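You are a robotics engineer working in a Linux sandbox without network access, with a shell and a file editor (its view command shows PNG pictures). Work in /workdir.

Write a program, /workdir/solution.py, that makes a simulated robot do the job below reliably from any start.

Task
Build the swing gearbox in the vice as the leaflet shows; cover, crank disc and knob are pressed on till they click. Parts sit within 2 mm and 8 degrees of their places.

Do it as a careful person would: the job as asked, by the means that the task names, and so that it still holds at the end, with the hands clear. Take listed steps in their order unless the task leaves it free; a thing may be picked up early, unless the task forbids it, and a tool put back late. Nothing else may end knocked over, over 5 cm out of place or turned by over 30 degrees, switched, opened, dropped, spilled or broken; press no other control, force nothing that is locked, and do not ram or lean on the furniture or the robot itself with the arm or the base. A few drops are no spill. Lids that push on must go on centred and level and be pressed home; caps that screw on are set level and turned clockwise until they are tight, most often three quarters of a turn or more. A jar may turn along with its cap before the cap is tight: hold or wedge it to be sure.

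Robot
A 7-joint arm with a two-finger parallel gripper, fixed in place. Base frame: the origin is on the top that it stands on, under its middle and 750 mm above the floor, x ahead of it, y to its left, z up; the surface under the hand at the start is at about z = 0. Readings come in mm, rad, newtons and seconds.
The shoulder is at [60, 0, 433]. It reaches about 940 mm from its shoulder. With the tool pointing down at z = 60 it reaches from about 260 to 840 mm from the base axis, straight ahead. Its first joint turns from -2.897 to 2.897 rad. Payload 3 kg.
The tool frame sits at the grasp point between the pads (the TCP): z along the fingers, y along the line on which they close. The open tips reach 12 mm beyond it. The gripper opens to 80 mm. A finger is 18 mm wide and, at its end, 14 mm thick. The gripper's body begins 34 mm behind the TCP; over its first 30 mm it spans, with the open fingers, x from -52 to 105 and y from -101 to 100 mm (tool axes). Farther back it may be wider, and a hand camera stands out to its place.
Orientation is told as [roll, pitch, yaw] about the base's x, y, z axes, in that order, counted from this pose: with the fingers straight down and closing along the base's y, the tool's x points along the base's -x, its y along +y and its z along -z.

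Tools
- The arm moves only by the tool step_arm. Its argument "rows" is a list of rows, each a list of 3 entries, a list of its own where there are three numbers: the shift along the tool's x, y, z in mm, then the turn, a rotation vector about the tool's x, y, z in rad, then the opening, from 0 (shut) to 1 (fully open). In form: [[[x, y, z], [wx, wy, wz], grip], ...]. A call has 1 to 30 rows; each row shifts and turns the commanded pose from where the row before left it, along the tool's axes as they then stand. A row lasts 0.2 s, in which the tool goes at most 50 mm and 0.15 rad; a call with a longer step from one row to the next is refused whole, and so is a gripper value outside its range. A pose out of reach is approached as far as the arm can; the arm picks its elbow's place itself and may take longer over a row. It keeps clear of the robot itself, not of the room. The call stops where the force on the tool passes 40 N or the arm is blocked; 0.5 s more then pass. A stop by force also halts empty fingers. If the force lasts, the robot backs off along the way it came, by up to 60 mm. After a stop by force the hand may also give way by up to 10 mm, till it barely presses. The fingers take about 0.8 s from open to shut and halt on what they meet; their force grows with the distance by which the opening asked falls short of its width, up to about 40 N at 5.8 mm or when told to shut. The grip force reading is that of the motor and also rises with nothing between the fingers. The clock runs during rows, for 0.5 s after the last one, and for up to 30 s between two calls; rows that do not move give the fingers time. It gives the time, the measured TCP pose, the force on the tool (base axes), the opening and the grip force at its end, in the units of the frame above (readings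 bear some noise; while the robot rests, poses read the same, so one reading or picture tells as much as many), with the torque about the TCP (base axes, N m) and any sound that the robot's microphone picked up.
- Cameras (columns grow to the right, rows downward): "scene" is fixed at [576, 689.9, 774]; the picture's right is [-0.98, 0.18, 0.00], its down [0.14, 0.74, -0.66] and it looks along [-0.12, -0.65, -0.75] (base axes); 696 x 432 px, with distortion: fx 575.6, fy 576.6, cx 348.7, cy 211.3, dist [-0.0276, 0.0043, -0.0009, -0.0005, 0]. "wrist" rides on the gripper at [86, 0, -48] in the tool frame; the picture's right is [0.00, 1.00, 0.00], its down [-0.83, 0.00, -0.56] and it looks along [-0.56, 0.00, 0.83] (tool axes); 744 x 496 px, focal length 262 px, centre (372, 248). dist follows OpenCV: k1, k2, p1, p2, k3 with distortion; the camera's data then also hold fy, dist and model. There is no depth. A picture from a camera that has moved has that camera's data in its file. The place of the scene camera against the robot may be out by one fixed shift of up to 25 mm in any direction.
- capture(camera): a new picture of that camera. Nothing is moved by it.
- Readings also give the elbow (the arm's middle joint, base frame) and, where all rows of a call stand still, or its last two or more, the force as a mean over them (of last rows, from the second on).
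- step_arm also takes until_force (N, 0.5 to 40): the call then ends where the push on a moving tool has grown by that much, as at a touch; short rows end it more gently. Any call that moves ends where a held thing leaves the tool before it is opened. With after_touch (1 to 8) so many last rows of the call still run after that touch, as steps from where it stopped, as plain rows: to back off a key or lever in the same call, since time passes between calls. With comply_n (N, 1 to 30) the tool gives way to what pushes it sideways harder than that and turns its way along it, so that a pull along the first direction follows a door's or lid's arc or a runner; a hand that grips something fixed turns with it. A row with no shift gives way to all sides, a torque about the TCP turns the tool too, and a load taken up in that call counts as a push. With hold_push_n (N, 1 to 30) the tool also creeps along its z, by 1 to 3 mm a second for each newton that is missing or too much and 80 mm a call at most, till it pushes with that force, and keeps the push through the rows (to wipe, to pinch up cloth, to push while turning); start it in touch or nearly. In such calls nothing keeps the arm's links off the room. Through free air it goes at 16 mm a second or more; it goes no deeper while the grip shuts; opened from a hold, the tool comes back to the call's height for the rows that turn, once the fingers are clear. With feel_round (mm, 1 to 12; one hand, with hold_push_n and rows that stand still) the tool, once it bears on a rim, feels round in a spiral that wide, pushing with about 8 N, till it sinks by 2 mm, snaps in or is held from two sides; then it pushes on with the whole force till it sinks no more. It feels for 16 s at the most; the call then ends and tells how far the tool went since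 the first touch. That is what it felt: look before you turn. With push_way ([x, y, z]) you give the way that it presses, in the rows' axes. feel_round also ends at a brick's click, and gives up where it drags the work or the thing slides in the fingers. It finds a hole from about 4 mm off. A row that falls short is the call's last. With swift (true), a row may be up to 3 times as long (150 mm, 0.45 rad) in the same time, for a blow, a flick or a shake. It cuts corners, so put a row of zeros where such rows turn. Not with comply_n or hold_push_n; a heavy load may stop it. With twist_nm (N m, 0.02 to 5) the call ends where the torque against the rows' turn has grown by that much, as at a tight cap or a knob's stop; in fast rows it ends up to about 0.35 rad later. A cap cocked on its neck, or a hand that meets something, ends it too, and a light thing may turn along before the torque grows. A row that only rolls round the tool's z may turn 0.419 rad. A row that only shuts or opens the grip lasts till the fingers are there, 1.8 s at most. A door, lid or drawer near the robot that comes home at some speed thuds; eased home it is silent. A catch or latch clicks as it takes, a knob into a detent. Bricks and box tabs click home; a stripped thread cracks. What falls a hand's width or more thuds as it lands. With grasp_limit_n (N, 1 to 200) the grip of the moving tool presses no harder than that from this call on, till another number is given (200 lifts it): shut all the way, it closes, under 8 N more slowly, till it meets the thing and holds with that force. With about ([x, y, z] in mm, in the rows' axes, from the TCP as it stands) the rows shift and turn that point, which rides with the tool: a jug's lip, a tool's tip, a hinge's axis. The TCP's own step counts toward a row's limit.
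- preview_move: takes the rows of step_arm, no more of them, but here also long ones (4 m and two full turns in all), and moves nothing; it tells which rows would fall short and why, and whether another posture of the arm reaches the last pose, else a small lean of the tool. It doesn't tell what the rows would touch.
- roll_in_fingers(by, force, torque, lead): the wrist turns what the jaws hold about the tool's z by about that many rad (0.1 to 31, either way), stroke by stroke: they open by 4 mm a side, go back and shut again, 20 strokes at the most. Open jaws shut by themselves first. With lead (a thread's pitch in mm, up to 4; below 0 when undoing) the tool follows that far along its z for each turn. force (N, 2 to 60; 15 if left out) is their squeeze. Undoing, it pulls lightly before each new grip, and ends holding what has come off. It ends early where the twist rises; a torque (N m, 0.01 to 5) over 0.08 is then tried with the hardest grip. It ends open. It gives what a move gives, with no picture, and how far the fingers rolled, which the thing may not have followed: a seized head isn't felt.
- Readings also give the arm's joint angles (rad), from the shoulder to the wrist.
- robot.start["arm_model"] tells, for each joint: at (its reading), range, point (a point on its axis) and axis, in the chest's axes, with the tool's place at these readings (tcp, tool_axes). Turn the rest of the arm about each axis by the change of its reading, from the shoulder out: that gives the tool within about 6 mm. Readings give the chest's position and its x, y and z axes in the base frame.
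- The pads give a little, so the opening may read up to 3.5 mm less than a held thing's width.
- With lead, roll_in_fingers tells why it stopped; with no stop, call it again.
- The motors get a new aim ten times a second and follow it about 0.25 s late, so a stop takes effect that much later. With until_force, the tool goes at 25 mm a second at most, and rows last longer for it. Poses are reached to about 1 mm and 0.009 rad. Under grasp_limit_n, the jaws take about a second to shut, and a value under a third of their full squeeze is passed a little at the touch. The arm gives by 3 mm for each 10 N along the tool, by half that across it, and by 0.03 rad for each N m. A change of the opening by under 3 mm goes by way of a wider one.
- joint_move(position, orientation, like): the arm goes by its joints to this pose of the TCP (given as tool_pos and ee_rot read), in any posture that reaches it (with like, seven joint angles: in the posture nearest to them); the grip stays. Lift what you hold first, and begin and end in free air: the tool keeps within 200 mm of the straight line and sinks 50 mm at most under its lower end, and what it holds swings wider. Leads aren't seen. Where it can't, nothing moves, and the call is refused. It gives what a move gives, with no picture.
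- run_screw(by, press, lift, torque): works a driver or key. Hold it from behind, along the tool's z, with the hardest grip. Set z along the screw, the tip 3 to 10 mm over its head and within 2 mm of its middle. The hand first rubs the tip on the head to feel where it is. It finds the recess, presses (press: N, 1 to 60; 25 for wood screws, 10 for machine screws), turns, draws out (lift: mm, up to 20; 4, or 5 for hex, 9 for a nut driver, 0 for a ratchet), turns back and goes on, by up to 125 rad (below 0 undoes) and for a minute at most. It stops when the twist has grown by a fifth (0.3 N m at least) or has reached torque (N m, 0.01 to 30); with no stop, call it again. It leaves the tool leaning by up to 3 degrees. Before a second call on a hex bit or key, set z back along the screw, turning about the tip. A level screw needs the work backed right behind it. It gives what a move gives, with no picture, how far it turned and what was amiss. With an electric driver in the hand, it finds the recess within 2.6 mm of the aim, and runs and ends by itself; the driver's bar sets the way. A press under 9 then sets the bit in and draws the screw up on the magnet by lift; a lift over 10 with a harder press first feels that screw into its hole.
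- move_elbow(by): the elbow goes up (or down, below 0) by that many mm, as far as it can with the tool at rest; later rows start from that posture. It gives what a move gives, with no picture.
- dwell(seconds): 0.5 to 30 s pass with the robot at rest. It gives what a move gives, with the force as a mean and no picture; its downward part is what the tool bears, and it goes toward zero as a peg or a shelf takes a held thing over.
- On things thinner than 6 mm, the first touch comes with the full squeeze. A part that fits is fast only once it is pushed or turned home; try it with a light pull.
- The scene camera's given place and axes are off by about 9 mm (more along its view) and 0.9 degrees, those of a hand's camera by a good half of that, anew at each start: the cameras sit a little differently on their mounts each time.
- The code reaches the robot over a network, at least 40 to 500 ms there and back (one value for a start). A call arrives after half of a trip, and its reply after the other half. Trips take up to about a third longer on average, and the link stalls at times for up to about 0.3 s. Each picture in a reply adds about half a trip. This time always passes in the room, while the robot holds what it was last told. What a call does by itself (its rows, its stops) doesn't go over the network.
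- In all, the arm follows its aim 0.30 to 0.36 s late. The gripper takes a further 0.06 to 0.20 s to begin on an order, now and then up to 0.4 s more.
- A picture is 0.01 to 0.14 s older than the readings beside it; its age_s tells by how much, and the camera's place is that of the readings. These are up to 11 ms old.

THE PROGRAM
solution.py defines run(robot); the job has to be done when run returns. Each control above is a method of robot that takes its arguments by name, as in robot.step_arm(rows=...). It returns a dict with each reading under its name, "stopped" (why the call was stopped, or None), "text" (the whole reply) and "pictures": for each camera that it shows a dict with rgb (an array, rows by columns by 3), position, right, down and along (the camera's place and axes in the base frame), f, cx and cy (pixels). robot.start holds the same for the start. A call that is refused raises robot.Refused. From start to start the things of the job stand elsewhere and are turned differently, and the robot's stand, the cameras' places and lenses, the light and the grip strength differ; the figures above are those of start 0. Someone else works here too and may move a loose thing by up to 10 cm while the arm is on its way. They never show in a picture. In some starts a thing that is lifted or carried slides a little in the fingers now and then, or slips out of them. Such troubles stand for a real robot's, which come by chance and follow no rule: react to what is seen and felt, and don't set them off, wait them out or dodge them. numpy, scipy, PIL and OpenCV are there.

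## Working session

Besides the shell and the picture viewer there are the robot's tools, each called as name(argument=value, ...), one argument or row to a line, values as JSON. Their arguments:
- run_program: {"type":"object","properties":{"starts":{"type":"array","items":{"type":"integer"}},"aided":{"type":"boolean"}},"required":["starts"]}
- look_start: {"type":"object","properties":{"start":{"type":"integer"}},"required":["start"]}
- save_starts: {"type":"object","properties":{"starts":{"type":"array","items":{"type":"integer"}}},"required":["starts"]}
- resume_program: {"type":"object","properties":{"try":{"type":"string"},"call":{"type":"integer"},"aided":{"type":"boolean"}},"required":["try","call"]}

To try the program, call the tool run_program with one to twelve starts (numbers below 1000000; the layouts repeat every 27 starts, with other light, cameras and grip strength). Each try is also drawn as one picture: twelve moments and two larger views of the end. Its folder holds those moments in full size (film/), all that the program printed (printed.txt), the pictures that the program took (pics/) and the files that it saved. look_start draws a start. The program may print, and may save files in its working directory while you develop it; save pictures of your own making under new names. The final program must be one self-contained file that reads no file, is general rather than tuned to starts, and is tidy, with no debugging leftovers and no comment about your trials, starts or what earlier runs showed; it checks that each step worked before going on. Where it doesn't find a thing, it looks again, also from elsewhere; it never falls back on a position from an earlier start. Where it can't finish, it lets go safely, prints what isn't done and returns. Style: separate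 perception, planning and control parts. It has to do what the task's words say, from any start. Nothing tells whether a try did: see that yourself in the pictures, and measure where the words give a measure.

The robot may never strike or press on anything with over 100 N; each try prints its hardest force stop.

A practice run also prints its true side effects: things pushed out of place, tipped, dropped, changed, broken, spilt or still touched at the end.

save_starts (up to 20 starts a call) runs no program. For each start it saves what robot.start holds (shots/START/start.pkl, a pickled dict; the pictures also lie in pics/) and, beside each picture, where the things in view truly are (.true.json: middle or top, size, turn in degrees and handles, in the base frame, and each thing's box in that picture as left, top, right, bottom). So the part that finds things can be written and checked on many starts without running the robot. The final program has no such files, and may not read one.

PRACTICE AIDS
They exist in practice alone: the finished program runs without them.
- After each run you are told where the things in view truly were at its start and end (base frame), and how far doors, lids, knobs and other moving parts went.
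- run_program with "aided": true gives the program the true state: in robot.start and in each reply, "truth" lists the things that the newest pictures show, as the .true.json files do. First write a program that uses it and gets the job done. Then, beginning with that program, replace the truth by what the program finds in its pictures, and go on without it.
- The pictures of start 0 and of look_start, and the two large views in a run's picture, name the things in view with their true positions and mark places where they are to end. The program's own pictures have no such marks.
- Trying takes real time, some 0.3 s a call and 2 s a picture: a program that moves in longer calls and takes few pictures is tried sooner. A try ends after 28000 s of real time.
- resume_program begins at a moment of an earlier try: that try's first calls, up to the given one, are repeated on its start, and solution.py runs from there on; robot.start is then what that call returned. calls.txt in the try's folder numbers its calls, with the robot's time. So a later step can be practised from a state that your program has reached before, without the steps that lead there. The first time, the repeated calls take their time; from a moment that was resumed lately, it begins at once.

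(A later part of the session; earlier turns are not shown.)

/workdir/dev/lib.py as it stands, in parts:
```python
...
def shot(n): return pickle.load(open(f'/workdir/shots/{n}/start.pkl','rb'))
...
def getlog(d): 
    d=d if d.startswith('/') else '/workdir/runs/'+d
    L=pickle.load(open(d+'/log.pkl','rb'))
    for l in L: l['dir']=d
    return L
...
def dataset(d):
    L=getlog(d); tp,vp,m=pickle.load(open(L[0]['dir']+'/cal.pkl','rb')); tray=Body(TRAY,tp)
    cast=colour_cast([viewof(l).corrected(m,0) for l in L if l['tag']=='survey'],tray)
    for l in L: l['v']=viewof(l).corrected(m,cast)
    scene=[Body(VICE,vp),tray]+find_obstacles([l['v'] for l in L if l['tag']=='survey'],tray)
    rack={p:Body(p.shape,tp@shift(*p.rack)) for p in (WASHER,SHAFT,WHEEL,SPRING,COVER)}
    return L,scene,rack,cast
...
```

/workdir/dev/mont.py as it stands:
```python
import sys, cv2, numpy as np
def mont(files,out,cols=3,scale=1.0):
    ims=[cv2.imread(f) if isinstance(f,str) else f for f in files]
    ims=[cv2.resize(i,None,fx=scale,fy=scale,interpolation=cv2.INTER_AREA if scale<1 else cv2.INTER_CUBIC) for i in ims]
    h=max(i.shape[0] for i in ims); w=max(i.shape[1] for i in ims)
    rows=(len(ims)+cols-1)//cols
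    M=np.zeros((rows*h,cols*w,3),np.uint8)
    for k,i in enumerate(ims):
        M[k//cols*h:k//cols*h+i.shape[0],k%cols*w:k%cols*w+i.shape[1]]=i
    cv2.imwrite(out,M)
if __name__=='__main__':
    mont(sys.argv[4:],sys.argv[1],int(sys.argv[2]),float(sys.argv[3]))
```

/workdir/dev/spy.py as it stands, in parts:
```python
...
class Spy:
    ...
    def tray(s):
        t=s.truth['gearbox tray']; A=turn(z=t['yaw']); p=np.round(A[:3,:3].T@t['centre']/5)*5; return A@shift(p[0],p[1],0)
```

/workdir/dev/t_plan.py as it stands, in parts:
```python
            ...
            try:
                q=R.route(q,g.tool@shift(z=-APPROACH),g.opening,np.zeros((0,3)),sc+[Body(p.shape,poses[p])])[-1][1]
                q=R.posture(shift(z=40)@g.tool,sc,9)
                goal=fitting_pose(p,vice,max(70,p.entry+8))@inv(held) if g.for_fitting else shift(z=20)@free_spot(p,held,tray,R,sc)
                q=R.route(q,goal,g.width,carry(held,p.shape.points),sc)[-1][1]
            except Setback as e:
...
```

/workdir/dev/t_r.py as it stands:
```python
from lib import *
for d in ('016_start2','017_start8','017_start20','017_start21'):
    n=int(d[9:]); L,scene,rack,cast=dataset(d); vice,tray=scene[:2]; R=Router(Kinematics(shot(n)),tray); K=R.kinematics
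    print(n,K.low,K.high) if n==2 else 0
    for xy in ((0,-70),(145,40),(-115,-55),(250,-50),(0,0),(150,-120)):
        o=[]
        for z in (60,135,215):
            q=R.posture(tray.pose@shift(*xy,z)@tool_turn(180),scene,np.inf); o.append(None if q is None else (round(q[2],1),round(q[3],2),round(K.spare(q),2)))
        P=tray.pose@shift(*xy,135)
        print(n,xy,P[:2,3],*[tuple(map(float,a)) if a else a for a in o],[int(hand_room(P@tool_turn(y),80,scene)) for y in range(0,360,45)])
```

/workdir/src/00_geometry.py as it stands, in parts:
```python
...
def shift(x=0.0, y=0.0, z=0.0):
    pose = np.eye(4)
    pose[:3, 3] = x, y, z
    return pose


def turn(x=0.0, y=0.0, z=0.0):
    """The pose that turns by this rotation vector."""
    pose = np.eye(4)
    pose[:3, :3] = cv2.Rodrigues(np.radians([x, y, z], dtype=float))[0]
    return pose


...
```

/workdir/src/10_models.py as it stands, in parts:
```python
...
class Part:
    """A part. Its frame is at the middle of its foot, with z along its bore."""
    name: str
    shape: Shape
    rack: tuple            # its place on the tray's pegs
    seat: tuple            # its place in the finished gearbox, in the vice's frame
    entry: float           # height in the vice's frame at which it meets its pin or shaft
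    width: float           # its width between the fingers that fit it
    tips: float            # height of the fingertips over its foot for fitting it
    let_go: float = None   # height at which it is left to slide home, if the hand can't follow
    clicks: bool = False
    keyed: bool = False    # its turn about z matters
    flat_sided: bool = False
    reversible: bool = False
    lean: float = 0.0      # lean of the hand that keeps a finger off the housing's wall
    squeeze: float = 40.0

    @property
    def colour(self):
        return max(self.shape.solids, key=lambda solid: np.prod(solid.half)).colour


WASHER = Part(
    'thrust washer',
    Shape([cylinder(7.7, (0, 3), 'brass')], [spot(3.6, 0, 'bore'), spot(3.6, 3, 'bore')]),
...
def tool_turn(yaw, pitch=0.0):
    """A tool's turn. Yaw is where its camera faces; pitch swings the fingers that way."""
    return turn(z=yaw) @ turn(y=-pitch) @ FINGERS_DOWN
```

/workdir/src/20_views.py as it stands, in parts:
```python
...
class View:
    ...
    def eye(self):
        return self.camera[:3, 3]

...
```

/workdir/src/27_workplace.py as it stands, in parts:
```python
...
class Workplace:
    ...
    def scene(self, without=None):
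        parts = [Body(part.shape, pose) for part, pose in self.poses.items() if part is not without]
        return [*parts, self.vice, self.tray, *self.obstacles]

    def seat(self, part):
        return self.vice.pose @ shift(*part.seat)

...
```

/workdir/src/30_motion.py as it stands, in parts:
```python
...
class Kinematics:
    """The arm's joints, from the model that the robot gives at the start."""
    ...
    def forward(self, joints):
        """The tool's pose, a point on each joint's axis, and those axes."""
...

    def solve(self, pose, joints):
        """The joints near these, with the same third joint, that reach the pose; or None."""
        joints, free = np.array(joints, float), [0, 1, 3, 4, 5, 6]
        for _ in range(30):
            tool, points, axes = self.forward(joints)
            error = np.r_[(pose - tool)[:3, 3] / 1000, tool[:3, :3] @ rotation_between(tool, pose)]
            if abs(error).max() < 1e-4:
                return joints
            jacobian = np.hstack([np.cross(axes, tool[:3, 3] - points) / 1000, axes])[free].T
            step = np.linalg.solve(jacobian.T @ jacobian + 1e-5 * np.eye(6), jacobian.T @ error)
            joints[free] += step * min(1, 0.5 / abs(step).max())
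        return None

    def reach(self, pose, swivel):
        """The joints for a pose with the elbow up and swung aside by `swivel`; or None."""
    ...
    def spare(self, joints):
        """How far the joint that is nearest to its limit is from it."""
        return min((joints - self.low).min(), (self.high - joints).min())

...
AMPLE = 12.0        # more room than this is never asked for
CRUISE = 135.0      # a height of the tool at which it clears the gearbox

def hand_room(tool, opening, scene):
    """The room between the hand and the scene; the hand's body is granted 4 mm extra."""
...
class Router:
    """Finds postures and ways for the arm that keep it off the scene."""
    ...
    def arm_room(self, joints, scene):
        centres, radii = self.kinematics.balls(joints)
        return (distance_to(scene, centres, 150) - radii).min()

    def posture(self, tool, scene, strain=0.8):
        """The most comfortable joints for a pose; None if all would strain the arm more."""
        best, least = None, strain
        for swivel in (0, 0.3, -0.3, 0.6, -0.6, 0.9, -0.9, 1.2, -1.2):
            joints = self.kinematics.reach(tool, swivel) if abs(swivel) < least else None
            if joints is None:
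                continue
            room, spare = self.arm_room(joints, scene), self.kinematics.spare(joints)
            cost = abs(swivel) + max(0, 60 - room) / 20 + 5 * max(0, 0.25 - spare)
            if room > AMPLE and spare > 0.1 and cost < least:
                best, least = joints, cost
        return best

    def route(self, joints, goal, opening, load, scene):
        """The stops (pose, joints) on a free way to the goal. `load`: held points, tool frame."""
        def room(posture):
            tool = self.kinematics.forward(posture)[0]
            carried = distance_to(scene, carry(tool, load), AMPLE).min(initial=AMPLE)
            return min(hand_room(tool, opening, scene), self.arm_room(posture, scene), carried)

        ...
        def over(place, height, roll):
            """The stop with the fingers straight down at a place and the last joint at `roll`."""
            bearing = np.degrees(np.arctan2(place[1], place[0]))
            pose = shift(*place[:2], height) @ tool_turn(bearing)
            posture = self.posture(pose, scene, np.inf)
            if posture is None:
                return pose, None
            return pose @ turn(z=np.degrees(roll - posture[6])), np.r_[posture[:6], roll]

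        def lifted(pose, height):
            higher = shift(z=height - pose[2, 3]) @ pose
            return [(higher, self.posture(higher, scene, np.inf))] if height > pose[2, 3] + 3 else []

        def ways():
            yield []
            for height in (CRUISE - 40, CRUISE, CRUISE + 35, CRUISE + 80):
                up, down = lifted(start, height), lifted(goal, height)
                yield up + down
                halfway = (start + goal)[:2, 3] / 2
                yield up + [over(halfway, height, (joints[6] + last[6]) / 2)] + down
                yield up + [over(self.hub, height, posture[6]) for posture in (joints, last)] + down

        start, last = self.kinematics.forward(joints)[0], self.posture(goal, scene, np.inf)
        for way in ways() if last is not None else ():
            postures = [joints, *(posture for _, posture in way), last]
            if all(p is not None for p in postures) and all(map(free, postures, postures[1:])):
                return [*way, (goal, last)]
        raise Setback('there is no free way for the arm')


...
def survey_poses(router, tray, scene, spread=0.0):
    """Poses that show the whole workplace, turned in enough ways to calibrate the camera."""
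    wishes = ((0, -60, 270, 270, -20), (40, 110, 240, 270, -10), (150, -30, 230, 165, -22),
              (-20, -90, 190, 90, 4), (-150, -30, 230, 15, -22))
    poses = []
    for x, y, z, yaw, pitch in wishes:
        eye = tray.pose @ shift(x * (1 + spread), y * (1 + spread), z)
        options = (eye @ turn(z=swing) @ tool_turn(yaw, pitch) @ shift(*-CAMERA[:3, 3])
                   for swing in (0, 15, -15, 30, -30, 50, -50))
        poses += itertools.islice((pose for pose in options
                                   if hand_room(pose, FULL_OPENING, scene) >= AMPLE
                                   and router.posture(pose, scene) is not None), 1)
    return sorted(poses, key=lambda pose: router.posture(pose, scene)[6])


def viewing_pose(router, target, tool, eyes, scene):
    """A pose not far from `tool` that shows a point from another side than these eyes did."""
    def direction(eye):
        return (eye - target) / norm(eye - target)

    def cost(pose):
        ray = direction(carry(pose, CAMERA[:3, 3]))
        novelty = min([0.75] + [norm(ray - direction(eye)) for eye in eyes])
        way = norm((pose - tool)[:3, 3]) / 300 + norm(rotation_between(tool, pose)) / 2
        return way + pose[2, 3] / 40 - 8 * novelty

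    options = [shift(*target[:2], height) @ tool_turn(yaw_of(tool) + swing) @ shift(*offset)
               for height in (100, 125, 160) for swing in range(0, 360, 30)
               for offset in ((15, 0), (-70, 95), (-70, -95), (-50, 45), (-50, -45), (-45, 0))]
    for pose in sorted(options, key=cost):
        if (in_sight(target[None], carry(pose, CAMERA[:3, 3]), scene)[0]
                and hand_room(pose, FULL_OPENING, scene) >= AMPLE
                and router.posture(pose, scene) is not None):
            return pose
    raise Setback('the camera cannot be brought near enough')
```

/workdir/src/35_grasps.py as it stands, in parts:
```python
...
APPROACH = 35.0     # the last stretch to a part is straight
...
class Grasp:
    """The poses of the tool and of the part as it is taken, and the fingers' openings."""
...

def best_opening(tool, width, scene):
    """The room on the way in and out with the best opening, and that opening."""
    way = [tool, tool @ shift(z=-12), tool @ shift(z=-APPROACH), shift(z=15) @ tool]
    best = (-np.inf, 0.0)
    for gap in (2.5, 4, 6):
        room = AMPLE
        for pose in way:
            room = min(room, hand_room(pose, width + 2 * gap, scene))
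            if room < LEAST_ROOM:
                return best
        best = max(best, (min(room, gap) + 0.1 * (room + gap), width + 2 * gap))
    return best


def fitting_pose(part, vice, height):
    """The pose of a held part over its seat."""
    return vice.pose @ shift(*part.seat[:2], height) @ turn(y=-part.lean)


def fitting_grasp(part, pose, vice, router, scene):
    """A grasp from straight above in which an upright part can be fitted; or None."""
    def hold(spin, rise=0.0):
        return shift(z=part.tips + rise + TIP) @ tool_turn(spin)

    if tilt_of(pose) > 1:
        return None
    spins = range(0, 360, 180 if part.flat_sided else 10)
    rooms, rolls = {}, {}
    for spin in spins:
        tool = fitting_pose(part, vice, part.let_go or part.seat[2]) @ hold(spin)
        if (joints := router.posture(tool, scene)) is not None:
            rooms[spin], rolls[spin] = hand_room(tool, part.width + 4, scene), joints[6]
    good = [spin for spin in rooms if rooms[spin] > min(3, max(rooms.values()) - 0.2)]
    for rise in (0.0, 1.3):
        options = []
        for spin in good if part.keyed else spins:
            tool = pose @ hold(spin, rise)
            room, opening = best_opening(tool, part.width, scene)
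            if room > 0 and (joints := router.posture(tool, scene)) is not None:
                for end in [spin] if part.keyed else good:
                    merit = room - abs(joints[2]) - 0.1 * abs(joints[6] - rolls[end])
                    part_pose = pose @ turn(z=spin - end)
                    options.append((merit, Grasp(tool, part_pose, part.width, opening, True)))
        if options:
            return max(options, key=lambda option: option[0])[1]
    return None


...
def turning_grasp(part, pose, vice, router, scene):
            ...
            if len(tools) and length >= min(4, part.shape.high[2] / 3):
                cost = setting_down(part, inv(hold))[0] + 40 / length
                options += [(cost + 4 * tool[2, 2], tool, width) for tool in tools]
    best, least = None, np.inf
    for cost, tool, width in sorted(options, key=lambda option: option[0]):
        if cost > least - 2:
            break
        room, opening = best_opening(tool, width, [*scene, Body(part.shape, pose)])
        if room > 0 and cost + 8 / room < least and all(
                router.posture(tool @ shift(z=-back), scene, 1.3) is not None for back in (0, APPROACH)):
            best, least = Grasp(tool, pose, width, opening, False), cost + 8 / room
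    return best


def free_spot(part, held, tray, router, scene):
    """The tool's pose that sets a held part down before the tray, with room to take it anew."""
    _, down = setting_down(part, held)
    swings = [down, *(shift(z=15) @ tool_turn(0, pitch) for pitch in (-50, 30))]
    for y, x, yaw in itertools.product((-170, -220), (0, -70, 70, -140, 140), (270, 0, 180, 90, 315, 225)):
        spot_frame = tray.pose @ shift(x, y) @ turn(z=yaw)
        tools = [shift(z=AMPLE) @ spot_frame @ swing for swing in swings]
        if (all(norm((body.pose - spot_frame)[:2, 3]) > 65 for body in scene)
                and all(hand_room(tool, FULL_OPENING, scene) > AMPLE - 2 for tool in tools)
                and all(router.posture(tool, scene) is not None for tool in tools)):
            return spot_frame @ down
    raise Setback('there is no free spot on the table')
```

```bash
cd /workdir && python - <<'E'
p='/workdir/src/30_motion.py'; s=open(p).read()
def rep(a,b):
    global s
    assert a in s,a
    s=s.replace(a,b)
rep('''        """The joints near these, with the same third joint, that reach the pose; or None."""
        joints, free = np.array(joints, float), [0, 1, 3, 4, 5, 6]
''','''        """The joints near these, with much the same third joint, that reach the pose; or None."""
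        joints, ease = np.array(joints, float), np.array([1, 1, 0.4, 1, 0.6, 1, 1])
''')
rep('''axes])[free].T
            step = np.linalg.solve(jacobian.T @ jacobian + 1e-5 * np.eye(6), jacobian.T @ error)
            joints[free] += step * min(1, 0.5 / abs(step).max())''','''axes]).T * ease
            step = ease * (np.linalg.solve(jacobian @ jacobian.T + 1e-5 * np.eye(6), error) @ jacobian)
            joints += step * min(1, 0.5 / abs(step).max())''')
rep("spare > 0.1 and","spare > 0.04 and")
rep('''        def lifted(pose, height):
            higher = shift(z=height - pose[2, 3]) @ pose
            return [(higher, self.posture(higher, scene, np.inf))] if height > pose[2, 3] + 3 else []
''','''        def lifted(pose, posture, height):
            higher = shift(z=height - pose[2, 3]) @ pose
            return [(higher, self.kinematics.solve(higher, posture))] if height > pose[2, 3] + 3 else []
''')
rep("lifted(start, height), lifted(goal, height)","lifted(start, joints, height), lifted(goal, last, height)")
rep('''            if all(p is not None for p in postures) and all(map(free, postures, postures[1:])):''','''            if (all(p is not None and self.kinematics.spare(p) > 0 for p in postures[1:])
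                    and all(map(free, postures, postures[1:]))):''')
open(p,'w').write(s)
E
cd dev; python t_r.py | cut -c1-100; export OMP_NUM_THREADS=1 OPENBLAS_NUM_THREADS=1; (python t_plan.py 0 & python t_plan.py 1; wait) | sed 's/ o12 y-\?[0-9]*//g' | grep -v '^\['
```

```text
2 [-2.86 -1.73 -2.86  0.1  -2.86 -0.58 -3.65] [2.86 1.73 2.86 3.04 2.86 3.12 2.08]
2 (0, -70) [491.87 215.44] (-0.0, 2.35, 0.69) (0.0, 2.43, 0.61) (0.0, 2.46, 0.58) [12, 12, 12, 12, 1
2 (145, 40) [467.28  35.1 ] (-0.1, 2.51, 0.53) (0.0, 2.66, 0.38) (0.0, 2.7, 0.34) [12, 12, 12, 12, 1
2 (-115, -55) [583.73 286.23] (-0.0, 1.94, 0.92) (0.0, 2.01, 1.02) (0.0, 2.05, 0.99) [12, 12, 12, 12
2 (250, -50) [329.4   24.37] (0.0, 2.93, 0.1) None None [12, 12, 12, 12, 12, 12, 12, 12]
2 (0, 0) [541.41 165.98] (-0.0, 2.26, 0.78) (0.0, 2.34, 0.7) (0.0, 2.37, 0.67) [12, 12, 12, 12, 12, 
2 (150, -120) [350.51 144.6 ] (0.0, 2.8, 0.23) (-0.0, 2.91, 0.12) (0.0, 2.96, 0.07) [12, 12, 12, 12,
8 (0, -70) [ 449.5  -194.89] (0.0, 2.49, 0.54) (-0.0, 2.58, 0.46) (-0.0, 2.61, 0.42) [12, 12, 12, 12
8 (145, 40) [ 304.64 -305.07] (0.0, 2.56, 0.48) (-0.0, 2.72, 0.32) (-0.0, 2.76, 0.28) [12, 12, 12, 1
8 (-115, -55) [ 564.52 -209.74] (0.0, 2.13, 0.86) (-0.0, 2.2, 0.83) (-0.0, 2.24, 0.8) [12, 12, 12, 1
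8 (250, -50) [ 199.53 -215.21] (-0.4, 2.93, 0.11) None None [12, 12, 12, 12, 12, 12, 12, 12]
8 (0, 0) [ 449.59 -264.89] (0.0, 2.38, 0.65) (-0.0, 2.46, 0.57) (-0.0, 2.5, 0.54) [12, 12, 12, 12, 1
8 (150, -120) [ 299.44 -145.08] (-0.0, 2.91, 0.13) (0.1, 2.93, 0.11) None [12, 12, 12, 12, 12, 12, 1
20 (0, -70) [385.15 109.18] (0.0, 2.75, 0.28) (-0.0, 2.86, 0.18) (0.0, 2.91, 0.13) [12, 12, 12, 12, 
20 (145, 40) [360.46 -71.14] None (-0.3, 2.87, 0.17) (-0.7, 3.0, 0.04) [12, 12, 12, 12, 12, 12, 12, 
20 (-115, -55) [477.05 179.92] (-0.0, 2.44, 0.6) (0.0, 2.52, 0.52) (0.0, 2.55, 0.48) [12, 12, 12, 12
20 (250, -50) [222.58 -81.79] None None None [2, -6, 2, 12, 2, -6, 2, 12]
20 (0, 0) [434.66  59.7 ] (0.0, 2.58, 0.45) (0.0, 2.75, 0.29) (0.0, 2.79, 0.24) [12, 12, 12, 12, 12,
20 (150, -120) [243.75  38.43] None None None [12, 12, 12, 12, 12, 12, 12, 12]
21 (0, -70) [455.56 180.05] (-0.0, 2.5, 0.54) (0.0, 2.58, 0.46) (0.0, 2.62, 0.42) [12, 12, 12, 12, 1
21 (145, 40) [431.01  -0.28] (0.0, 2.68, 0.36) (-0.1, 2.77, 0.27) (-0.0, 2.82, 0.22) [12, 12, 12, 12
21 (-115, -55) [547.41 250.86] (-0.0, 2.12, 0.86) (0.0, 2.2, 0.84) (0.0, 2.23, 0.81) [12, 12, 12, 12
21 (250, -50) [293.14 -11.04] (-0.4, 2.98, 0.05) None None [12, 12, 12, 12, 12, 12, 12, 12]
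21 (0, 0) [505.11 130.61] (-0.1, 2.4, 0.64) (0.0, 2.49, 0.55) (0.0, 2.52, 0.51) [12, 12, 12, 12, 12,
21 (150, -120) [314.22 109.19] (0.0, 2.92, 0.12) (-0.1, 2.93, 0.1) None [12, 12, 12, 12, 12, 12, 12,
1  |was |gea |sha |whe [T0>0 p32/32 w31 L6 r8.9 d0.1 4s] |spr [T0>0 p28/28 w11 L8 r4.4 d-0.0 4s] |cov |dis [T20>0 p6/16 w22 L7 r2.2 d0.0 4s] |kno [T180>88 p40/52 w13 L4 r6.1 d0.0 4s] [T90>6 p30/54 w17 L11 r3.0 d0.0 5s] 36s
9  |was |gea [T16>0 p0/16 w13 L16 r9.5 d0.0 2s] |sha |whe |spr |cov [T0>0 p32/32 w50 L6 r4.3 d0.1 1s] |dis [T53>6 p7/54 w22 L6 r3.3 d0.0 4s] |kno 17s
5  |was |gea |sha |whe |spr |cov [T0>0 p32/32 w50 L6 r3.7 d0.1 1s] |dis [T162>122 p17/34 w22 L4 r1.1 d-0.0 24s] [T90>4 p34/52 w22 L8 r2.6 d-0.0 2s] |kno 38s
10  |was |gea [T38>0 p2/40 w13 L14 r10.6 d0.0 2s] |sha |whe [T0>0 p32/32 w31 L6 r8.9 d0.1 4s] |spr [T0>0 p28/28 w11 L8 r4.4 d-0.0 3s] |cov |dis [T0>0 p0/0 w22 L6 r2.7 d-0.0 5s] |kno 24s
13  |was |gea |sha |whe [T0>0 p32/32 w31 L6 r8.9 d0.1 3s] |spr [T0>0 p28/28 w11 L8 r4.3 d-0.0 3s] |cov |dis [T19>0 p6/16 w22 L7 r2.2 d0.0 4s] |kno 22s
19  |was |gea |sha |whe [T0>0 p32/32 w31 L6 r8.8 d0.1 3s] |spr [T0>0 p28/28 w11 L8 r4.2 d0.0 4s] |cov |dis |kno [T0>0 p0/0 w17 L11 r5.2 d0.0 2s] 21s
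21 [ 0.27  0.49 -0.    2.49  0.    0.17 -0.51] [ 0.43  0.53 -0.13  2.93 -0.16 -0.04 -3.19] [497.43 122.84 101.9 ] [269.87  60.95  51.46]
21  |was |gea [T0>0 p0/0 w13 L15 r3.2 d-0.0 5s] |sha |whe |spr |cov [T0>0 p32/32 w50 L6 r4.1 d0.1 1s] |dis |kno there is no free way for the arm 31s
25  |was |gea [T111>16 p35/60 w13 L10 r3.1 d0.0 1s] |sha |whe |spr |cov [T0>0 p32/32 w50 L6 r4.2 d0.1 1s] |dis |kno [T180>86 p60/34 w17 L6 r1.4 d-0.0 1s] [T90>0 p34/56 w17 L7 r2.8 d0.0 1s] 18s
2  |was |gea [T37>0 p1/36 w13 L14 r9.7 d0.0 3s] |sha |whe |spr |cov [T0>0 p32/32 w50 L6 r4.2 d0.1 1s] |dis [T0>0 p8/8 w22 L6 r2.0 d0.0 22s] |kno [T180>94 p32/54 w13 L4 r8.5 d0.2 9s] [T90>6 p30/54 w17 L11 r3.0 d0.0 1s] 48s
4  |was |gea [T26>0 p10/16 w13 L16 r11.0 d0.0 2s] |sha |whe [T0>0 p32/32 w31 L6 r8.9 d0.1 4s] |spr [T0>0 p28/28 w11 L8 r4.5 d-0.0 3s] |cov |dis |kno 20s
8  |was |gea |sha |whe |spr |cov [T0>0 p32/32 w50 L6 r4.5 d0.1 1s] |dis [T14>0 p14/28 w22 L8 r3.7 d-0.0 1s] |kno [T180>92 p36/52 w13 L4 r2.2 d0.0 7s] [T90>6 p30/54 w17 L11 r3.0 d0.0 1s] 22s
11  |was |gea [T0>0 p0/0 w13 L15 r10.2 d-0.0 4s] |sha |whe |spr |cov [T0>0 p32/32 w50 L6 r4.2 d0.1 1s] |dis [T163>74 p55/34 w22 L4 r2.2 d0.0 3s] [T90>4 p34/52 w22 L8 r2.6 d-0.0 1s] |kno [T0>0 p4/4 w17 L11 r4.8 d-0.0 12s] 35s
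14  |was |gea |sha |whe [T0>0 p32/32 w31 L6 r8.9 d0.1 5s] |spr [T0>0 p28/28 w11 L8 r4.5 d-0.0 3s] |cov |dis |kno 21s
20  |was |gea [T0>0 p4/4 w13 L15 r7.9 d-0.0 5s] |sha |whe |spr |cov [T0>0 p32/32 w50 L6 r3.9 d0.1 1s] |dis [T0>0 p16/16 w22 L7 r1.5 d-0.0 13s] |kno [T0>0 p4/4 w17 L11 r4.1 d-0.0 6s] 38s
22  |was [T0>8 p32/24 w15 L3 r8.4 d1.3 3s] NONE |gea [T0>0 p16/16 w13 L16 r9.0 d0.0 7s] |sha [T0>0 p8/8 w6 L16 r11.1 d0.0 4s] |whe [T0>0 p32/32 w31 L6 r8.9 d0.1 6s] |spr [T0>0 p28/28 w11 L8 r4.3 d-0.0 4s] |cov |dis |kno 64s
```

```bash
cd /workdir/dev && cat > t_r.py <<'E'
from lib import *
d='017_start20'; n=20; L,scene,rack,cast=dataset(d); vice,tray=scene[:2]; R=Router(Kinematics(shot(n)),tray); K=R.kinematics
for xy in ((145,40),(0,0),(-115,-55)):
  for sw in (0,.3,-.3,.9):
    q=K.reach(tray.pose@shift(*xy,30)@tool_turn(180),sw); print(xy,sw,q, None if q is None else R.arm_room(q,scene))
print(K.home,K.points,K.axes)
E
python t_r.py
```

```text
(145, 40) 0 [-0.23  0.67 -0.    2.78 -0.01 -0.32 -1.01] -30.66868927520096
(145, 40) 0.3 [-0.17  0.68 -0.09  2.78 -0.19 -0.32 -0.85] -26.225355601226227
(145, 40) -0.3 [-0.29  0.68  0.09  2.78  0.18 -0.32 -1.17] -35.49457165264613
(145, 40) 0.9 [-0.12  0.69 -0.18  2.77 -0.37 -0.32 -0.69] -22.16214458266768
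(0, 0) 0 [ 0.16  0.67  0.    2.6   0.   -0.13 -0.63] 23.031165451001925
(0, 0) 0.3 [ 0.16  0.67 -0.07  2.59 -0.33 -0.13 -0.35] 20.115326581403338
(0, 0) -0.3 [ 0.16  0.67  0.07  2.59  0.34 -0.13 -0.91] 25.644801938946046
(0, 0) 0.9 [ 0.14  0.69 -0.13  2.54 -0.78 -0.11  0.03] 12.965798186639063
(-115, -55) 0 [ 0.41  0.71 -0.    2.39  0.    0.04 -0.38] 70.49283541851287
(-115, -55) 0.3 [ 0.32  0.72  0.02  2.38 -0.32  0.05 -0.13] 52.441110601851165
(-115, -55) -0.3 [ 0.49  0.72 -0.02  2.38  0.33  0.05 -0.63] 78.0
(-115, -55) 0.9 [ 0.18  0.73  0.1   2.34 -0.73  0.1   0.19] 24.55935551251045
[ 0.69  0.02  0.    2.31 -0.    0.82  0.69] [[ 59.9   -0.11 433.1 ]
 [ 59.9   -0.11 433.1 ]
 [ 63.8    3.09 749.1 ]
 [127.21  55.77 747.8 ]
 [386.35 271.02 545.8 ]
 [386.35 271.02 545.8 ]
 [453.97 327.21 438.8 ]] [[ 0.    0.    1.  ]
 [-0.64  0.77  0.  ]
 [ 0.01  0.01  1.  ]
 [-0.64  0.77  0.  ]
 [ 0.56  0.47 -0.68]
 [-0.64  0.77  0.  ]
 [ 0.    0.   -1.  ]]
```

```bash
cd /workdir && python - <<'E'
p='/workdir/src/30_motion.py'; s=open(p).read()
def rep(a,b):
    global s
    assert a in s,a
    s=s.replace(a,b)
rep('''    def solve(self, pose, joints):
        """The joints near these, with much the same third joint, that reach the pose; or None."""
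        joints, ease = np.array(joints, float), np.array([1, 1, 0.4, 1, 0.6, 1, 1])
''','''    def solve(self, pose, joints, may_swivel=False):
        """The joints near these that reach the pose; or None."""
        joints, ease = np.array(joints, float), np.array([1, 1, may_swivel, 1, 1, 1, 1])
''')
rep("self.kinematics.solve(higher, posture))","self.kinematics.solve(higher, posture, True))")
open(p,'w').write(s)
E
cd dev; export OMP_NUM_THREADS=1 OPENBLAS_NUM_THREADS=1; (python t_plan.py 0 & python t_plan.py 1; wait) | sed 's/ o12 y-\?[0-9]*//g' | cut -c1-250
```

```text
2  |was |gea [T37>0 p1/36 w13 L14 r9.7 d0.0 2s] |sha |whe |spr |cov |dis |kno [T180>90 p36/54 w17 L4 r1.2 d0.0 9s] [T90>4 p30/56 w17 L8 r3.0 d0.0 2s] 25s
4  |was |gea [T26>0 p10/16 w13 L16 r11.0 d0.0 2s] |sha |whe |spr |cov |dis |kno 17s
8  |was |gea |sha |whe |spr |cov |dis [T14>0 p14/28 w22 L8 r3.7 d-0.0 1s] |kno [T180>88 p40/52 w13 L4 r3.4 d0.0 2s] [T90>4 p30/56 w17 L8 r3.0 d0.0 1s] 18s
11  |was |gea |sha |whe |spr |cov |dis [T163>74 p35/54 w22 L8 r2.6 d-0.0 1s] [T90>8 p30/52 w22 L8 r2.8 d0.0 1s] |kno 17s
14  |was |gea |sha |whe |spr |cov |dis |kno 12s
20  |was |gea |sha |whe |spr |cov |dis |kno 13s
22 [-0.27  0.42  0.    2.51  0.    0.21  0.69] [-0.92  0.69  0.6   2.59 -1.69  0.37 -3.54] [ 496.48 -121.24  122.66] [396.23   7.62  64.44]
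['0.0,0.7,12', '0.6,-3.5,12'] [False]
['0.0,0.7,12', '0.7,-3.7,12', '0.6,-3.5,12'] [False, True]
['0.0,0.7,12', '0.3,-1.4,12', '0.7,-3.7,12', '0.6,-3.5,12'] [False, True, True]
['0.0,0.7,12', '0.0,0.7,12', '0.0,-3.5,12', '0.7,-3.7,12', '0.6,-3.5,12'] [True, True, False, True]
['0.0,0.7,12', '-0.0,0.7,12', '0.8,-3.9,12', '0.6,-3.5,12'] [True, True, True]
['0.0,0.7,12', '-0.0,0.7,12', '0.0,-1.4,12', '0.8,-3.9,12', '0.6,-3.5,12'] [True, True, True, True]
['0.0,0.7,12', '-0.0,0.7,12', '0.0,0.7,12', '0.0,-3.5,12', '0.8,-3.9,12', '0.6,-3.5,12'] [True, True, True, True, True]
['0.0,0.7,12', '-0.0,0.7,12', '1.1,-4.2,12', '0.6,-3.5,12'] [True, True, True]
['0.0,0.7,12', '-0.0,0.7,12', '0.3,-1.4,12', '1.1,-4.2,12', '0.6,-3.5,12'] [True, True, True, True]
['0.0,0.7,12', '-0.0,0.7,12', '0.0,0.7,12', '0.0,-3.5,12', '1.1,-4.2,12', '0.6,-3.5,12'] [True, True, True, True, True]
['0.0,0.7,12', '-0.0,0.7,12', '1.0,-5.1,4', '0.6,-3.5,12'] [True, True, True]
['0.0,0.7,12', '-0.0,0.7,12', '0.0,-1.4,12', '1.0,-5.1,4', '0.6,-3.5,12'] [True, True, True, True]
['0.0,0.7,12', '-0.0,0.7,12', '0.0,0.7,12', '0.0,-3.5,12', '1.0,-5.1,4', '0.6,-3.5,12'] [True, True, True, True, True]
22  |was |gea |sha |whe there is no free way for the arm |spr |cov |dis |kno 18s
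1  |was |gea |sha |whe |spr |cov |dis [T20>0 p6/16 w22 L7 r2.2 d0.0 4s] |kno [T180>88 p40/52 w13 L4 r6.1 d0.0 2s] [T90>4 p30/56 w17 L8 r3.0 d0.0 2s] 22s
9  |was |gea [T16>0 p0/16 w13 L16 r9.5 d0.0 2s] |sha |whe |spr |cov |dis [T53>6 p13/34 w22 L6 r3.4 d0.0 4s] |kno 19s
5  |was |gea |sha |whe |spr |cov |dis [T162>110 p13/58 w22 L5 r1.0 d0.2 17s] [T90>8 p30/52 w22 L8 r2.8 d0.0 1s] |kno 31s
10  |was |gea [T38>0 p2/40 w13 L14 r10.6 d0.0 2s] |sha |whe |spr |cov |dis [T0>0 p0/0 w22 L6 r2.7 d-0.0 5s] |kno 20s
13  |was |gea |sha |whe |spr |cov |dis [T19>0 p6/16 w22 L7 r2.2 d0.0 4s] |kno 17s
19  |was |gea |sha |whe |spr |cov |dis |kno 13s
21  |was |gea |sha |whe |spr |cov |dis |kno [T0>0 p12/12 w17 L11 r4.2 d0.0 11s] 25s
25  |was |gea [T111>16 p35/60 w13 L10 r3.1 d0.0 2s] |sha |whe |spr |cov |dis |kno [T180>86 p60/34 w17 L6 r1.4 d-0.0 1s] [T90>0 p34/56 w17 L7 r2.8 d0.0 1s] 17s
```

```bash
cd /workdir && python - <<'E'
p='/workdir/src/30_motion.py'; s=open(p).read()
def rep(a,b):
    global s
    assert a in s,a
    s=s.replace(a,b)
i=s.index("    def posture(self"); j=s.index("        def room(posture):")
s=s[:i]+'''    def posture(self, tools, scene):
        """The least strain with which the arm passes through some poses, and its first joints."""
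        least, best = np.inf, None
        for swivel in (0, 0.3, -0.3, 0.6, -0.6, 0.9, -0.9, 1.2, -1.2):
            if abs(swivel) >= least:
                break
            postures = [self.kinematics.reach(tool, swivel) for tool in tools]
            if any(joints is None for joints in postures) or np.ptp(postures, axis=0).max() > 1:
                continue
            room = min(self.arm_room(joints, scene) for joints in postures)
            spare = min(map(self.kinematics.spare, postures))
            strain = abs(swivel) + max(0, 50 - room) / 20 + 5 * max(0, 0.25 - spare)
            if room > AMPLE and spare > 0.04 and strain < least:
                least, best = strain, postures[0]
        return least, best

    def strain(self, tools, scene):
        return self.posture(tools, scene)[0]

    def route(self, joints, goals, opening, load, scene):
        """The stops (pose, joints) on a free way to the first of some poses that follow closely.

        `load` holds points of the held part, in the tool's frame.
        """
'''+s[j:]
rep("posture = self.posture(pose, scene, np.inf)","_, posture = self.posture([pose], scene)")
rep("start, last = self.kinematics.forward(joints)[0], self.posture(goal, scene, np.inf)","start, goal = self.kinematics.forward(joints)[0], goals[0]\n        _, last = self.posture(goals, scene)")
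rep("router.posture(pose, scene) is not None), 1)","router.strain([pose], scene) < EASY), 1)")
rep("router.posture(pose, scene)[6])","router.posture([pose], scene)[1][6])")
rep("router.posture(pose, scene) is not None):","router.strain([pose], scene) < EASY):")
rep("CRUISE = 135.0","EASY = 0.8          # the greatest strain on the arm where there is a choice\nCRUISE = 135.0")
open(p,'w').write(s)
p='/workdir/src/35_grasps.py'; s=open(p).read()
i=s.index("    rooms, rolls = {}, {}"); j=s.index("        if options:")
s=s[:i]+'''    ends = {spin: [fitting_pose(part, vice, height) @ hold(spin)
                   for height in (part.let_go or part.seat[2], part.hover)] for spin in spins}
    rooms = {spin: hand_room(ends[spin][0], part.width + 4, scene) for spin in spins}
    ends = {spin: router.posture(ends[spin], scene) for spin in spins
            if rooms[spin] > min(2.5, max(rooms.values()) - 0.2)}
    for rise in (0.0, 1.3):
        options = []
        for spin in ends if part.keyed else spins:
            tool = pose @ hold(spin, rise)
            room, opening = best_opening(tool, part.width, scene)
            strain, joints = router.posture(way_in(tool), scene) if room > 0 else (np.inf, None)
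            for end in [spin] if part.keyed else ends:
                end_strain, end_joints = ends[end]
                if strain + end_strain < np.inf:
                    merit = (room + 0.3 * min(rooms[end], 6) - 3 * (strain + end_strain)
                             - 0.2 * abs(joints[6] - end_joints[6]))
                    part_pose = pose @ turn(z=spin - end)
                    options.append((merit, Grasp(tool, part_pose, part.width, opening, True)))
'''+s[j:]
rep('''def best_opening(''','''def way_in(tool):
    """The poses before a grasp, at it, and after it."""
    return [tool @ shift(z=-APPROACH), tool, shift(z=APPROACH) @ tool]


def best_opening(''')
rep("way = [tool, tool @ shift(z=-12), tool @ shift(z=-APPROACH), shift(z=15) @ tool]","way = [tool, tool @ shift(z=-12), shift(z=15) @ tool, *way_in(tool)[::2]]")
rep('''< least and all(
                router.posture(tool @ shift(z=-back), scene, 1.3) is not None for back in (0, APPROACH)):''','''< least and router.strain(way_in(tool), scene) < 1.3:''')
rep("all(router.posture(tool, scene) is not None for tool in tools)","all(router.strain(way_in(tool), scene) < EASY for tool in tools)")
open(p,'w').write(s)
p='/workdir/src/10_models.py'; s=open(p).read()
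rep('''    @property
    def colour''','''    @property
    def hover(self):
        """The height in the vice's frame at which it is brought over its seat."""
        return max(self.entry + 10, 72)

    @property
    def colour''')
open(p,'w').write(s)
p='/workdir/dev/t_plan.py'; s=open(p).read()
rep("g.tool@shift(z=-APPROACH),","way_in(g.tool),")
rep("q=R.posture(shift(z=40)@g.tool,sc,9)","q=R.kinematics.solve(shift(z=35)@g.tool,q)")
rep("max(70,p.entry+8)","p.hover")
rep("R.route(q,goal,","R.route(q,[goal,shift(z=-20)@goal],")
open(p,'w').write(s)
E
cd dev; export OMP_NUM_THREADS=1 OPENBLAS_NUM_THREADS=1; (python t_plan.py 0 & python t_plan.py 1; wait) | sed 's/ o12 y-\?[0-9]*//g' | cut -c1-250 | grep -v '^\['; cat ../runs/017_start4/calls.txt | head -12 | cut -c1-200; python - <<'E'
from lib import *
print(getlog('017_start4')[8]['read'])
E
```

```text
2  |was |gea [T37>0 p1/36 w13 L14 r9.7 d0.0 3s] |sha |whe |spr |cov |dis |kno [T180>88 p40/52 w13 L4 r1.6 d0.0 4s] [T90>4 p30/56 w17 L8 r3.0 d-0.0 3s] 22s
4  |was |gea [T26>0 p10/16 w13 L16 r11.0 d0.0 2s] |sha |whe |spr |cov |dis |kno 18s
8  |was |gea |sha |whe |spr |cov |dis [T14>0 p14/28 w22 L8 r3.7 d-0.0 1s] |kno [T180>88 p40/52 w13 L4 r3.4 d0.0 3s] [T90>4 p30/56 w17 L8 r3.0 d0.0 2s] 21s
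11  |was |gea |sha |whe |spr |cov |dis [T163>74 p35/54 w22 L8 r2.6 d-0.0 2s] [T90>8 p30/52 w22 L8 r2.8 d0.0 2s] |kno 20s
14  |was |gea |sha |whe |spr |cov |dis |kno 16s
20  |was |gea |sha |whe |spr |cov |dis |kno 14s
22  |was |gea |sha |whe |spr |cov |dis |kno 15s
1  |was |gea |sha |whe |spr |cov |dis [T20>0 p6/16 w22 L7 r2.2 d0.0 4s] |kno [T180>88 p40/52 w13 L4 r6.1 d0.0 2s] [T90>4 p30/56 w17 L8 r3.0 d0.0 2s] 26s
9  |was |gea [T16>0 p0/16 w13 L16 r9.5 d0.0 2s] |sha |whe |spr |cov |dis [T53>2 p17/34 w22 L6 r3.2 d0.0 4s] |kno 21s
5  |was |gea |sha |whe |spr |cov |dis [T162>110 p13/58 w22 L5 r1.0 d0.2 18s] [T90>8 p30/52 w22 L8 r2.8 d0.0 2s] |kno 35s
10  |was |gea [T38>0 p2/40 w13 L14 r10.6 d0.0 2s] |sha |whe |spr |cov |dis [T0>0 p0/0 w22 L6 r2.7 d-0.0 6s] |kno 22s
13  |was |gea |sha |whe |spr |cov |dis [T19>0 p6/16 w22 L7 r2.2 d0.0 5s] |kno 19s
19  |was |gea |sha |whe |spr |cov |dis |kno 14s
21  |was |gea |sha |whe |spr |cov |dis |kno [T0>0 p12/12 w17 L11 r4.2 d0.0 17s] 33s
25  |was |gea [T111>16 p35/60 w13 L10 r3.1 d0.0 2s] |sha |whe |spr |cov |dis |kno [T180>86 p60/34 w17 L6 r1.4 d-0.0 1s] [T90>0 p34/56 w17 L7 r2.8 d0.0 1s] 20s
1 3.0 s step_arm
2 7.2 s joint_move
3 7.4 s capture
4 10.0 s joint_move
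5 10.2 s capture
6 13.4 s joint_move
7 13.7 s capture
8 16.3 s joint_move
9 16.6 s capture
10 19.3 s joint_move
11 19.5 s capture
12 21.7 s joint_move
{'stopped': None, 'text': "time_s: 32.3\ntool_pos: [619.9, 335.0, 95.6]\nee_rot: [0.0, 0.0, -1.054]\nft_force: [0.2, -0.8, -0.1]\nft_torque: [0.03, 0.0, -0.02]\ngrip_width: 17.9\ngrip_force: 0.0\njoint angles: [0.312, 0.859, 0.234, 1.733, -0.319, 0.588, 1.791]\nelbow: [332.1, 109.0, 577.2]\njoints allow a turn about the tool's z of: [1.047, -5.76]\nchest position: [0.1, -0.0, 433.0]\nchest axes: [[1.0, 0.0, 0.0], [0.0, 1.0, 0.0], [0.0, 0.0, 1.0]]", 'time_s': 32.3, 'tool_pos': [619.9, 335.0, 95.6], 'ee_rot': [0.0, 0.0, -1.054], 'ft_force': [0.2, -0.8, -0.1], 'ft_torque': [0.03, 0.0, -0.02], 'grip_width': 17.9, 'grip_force': 0.0, 'joint angles': [0.312, 0.859, 0.234, 1.733, -0.319, 0.588, 1.791], 'elbow': [332.1, 109.0, 577.2], "joints allow a turn about the tool's z of": [1.047, -5.76], 'chest position': [0.1, -0.0, 433.0], 'chest axes': [[1.0, 0.0, 0.0], [0.0, 1.0, 0.0], [0.0, 0.0, 1.0]]}
```

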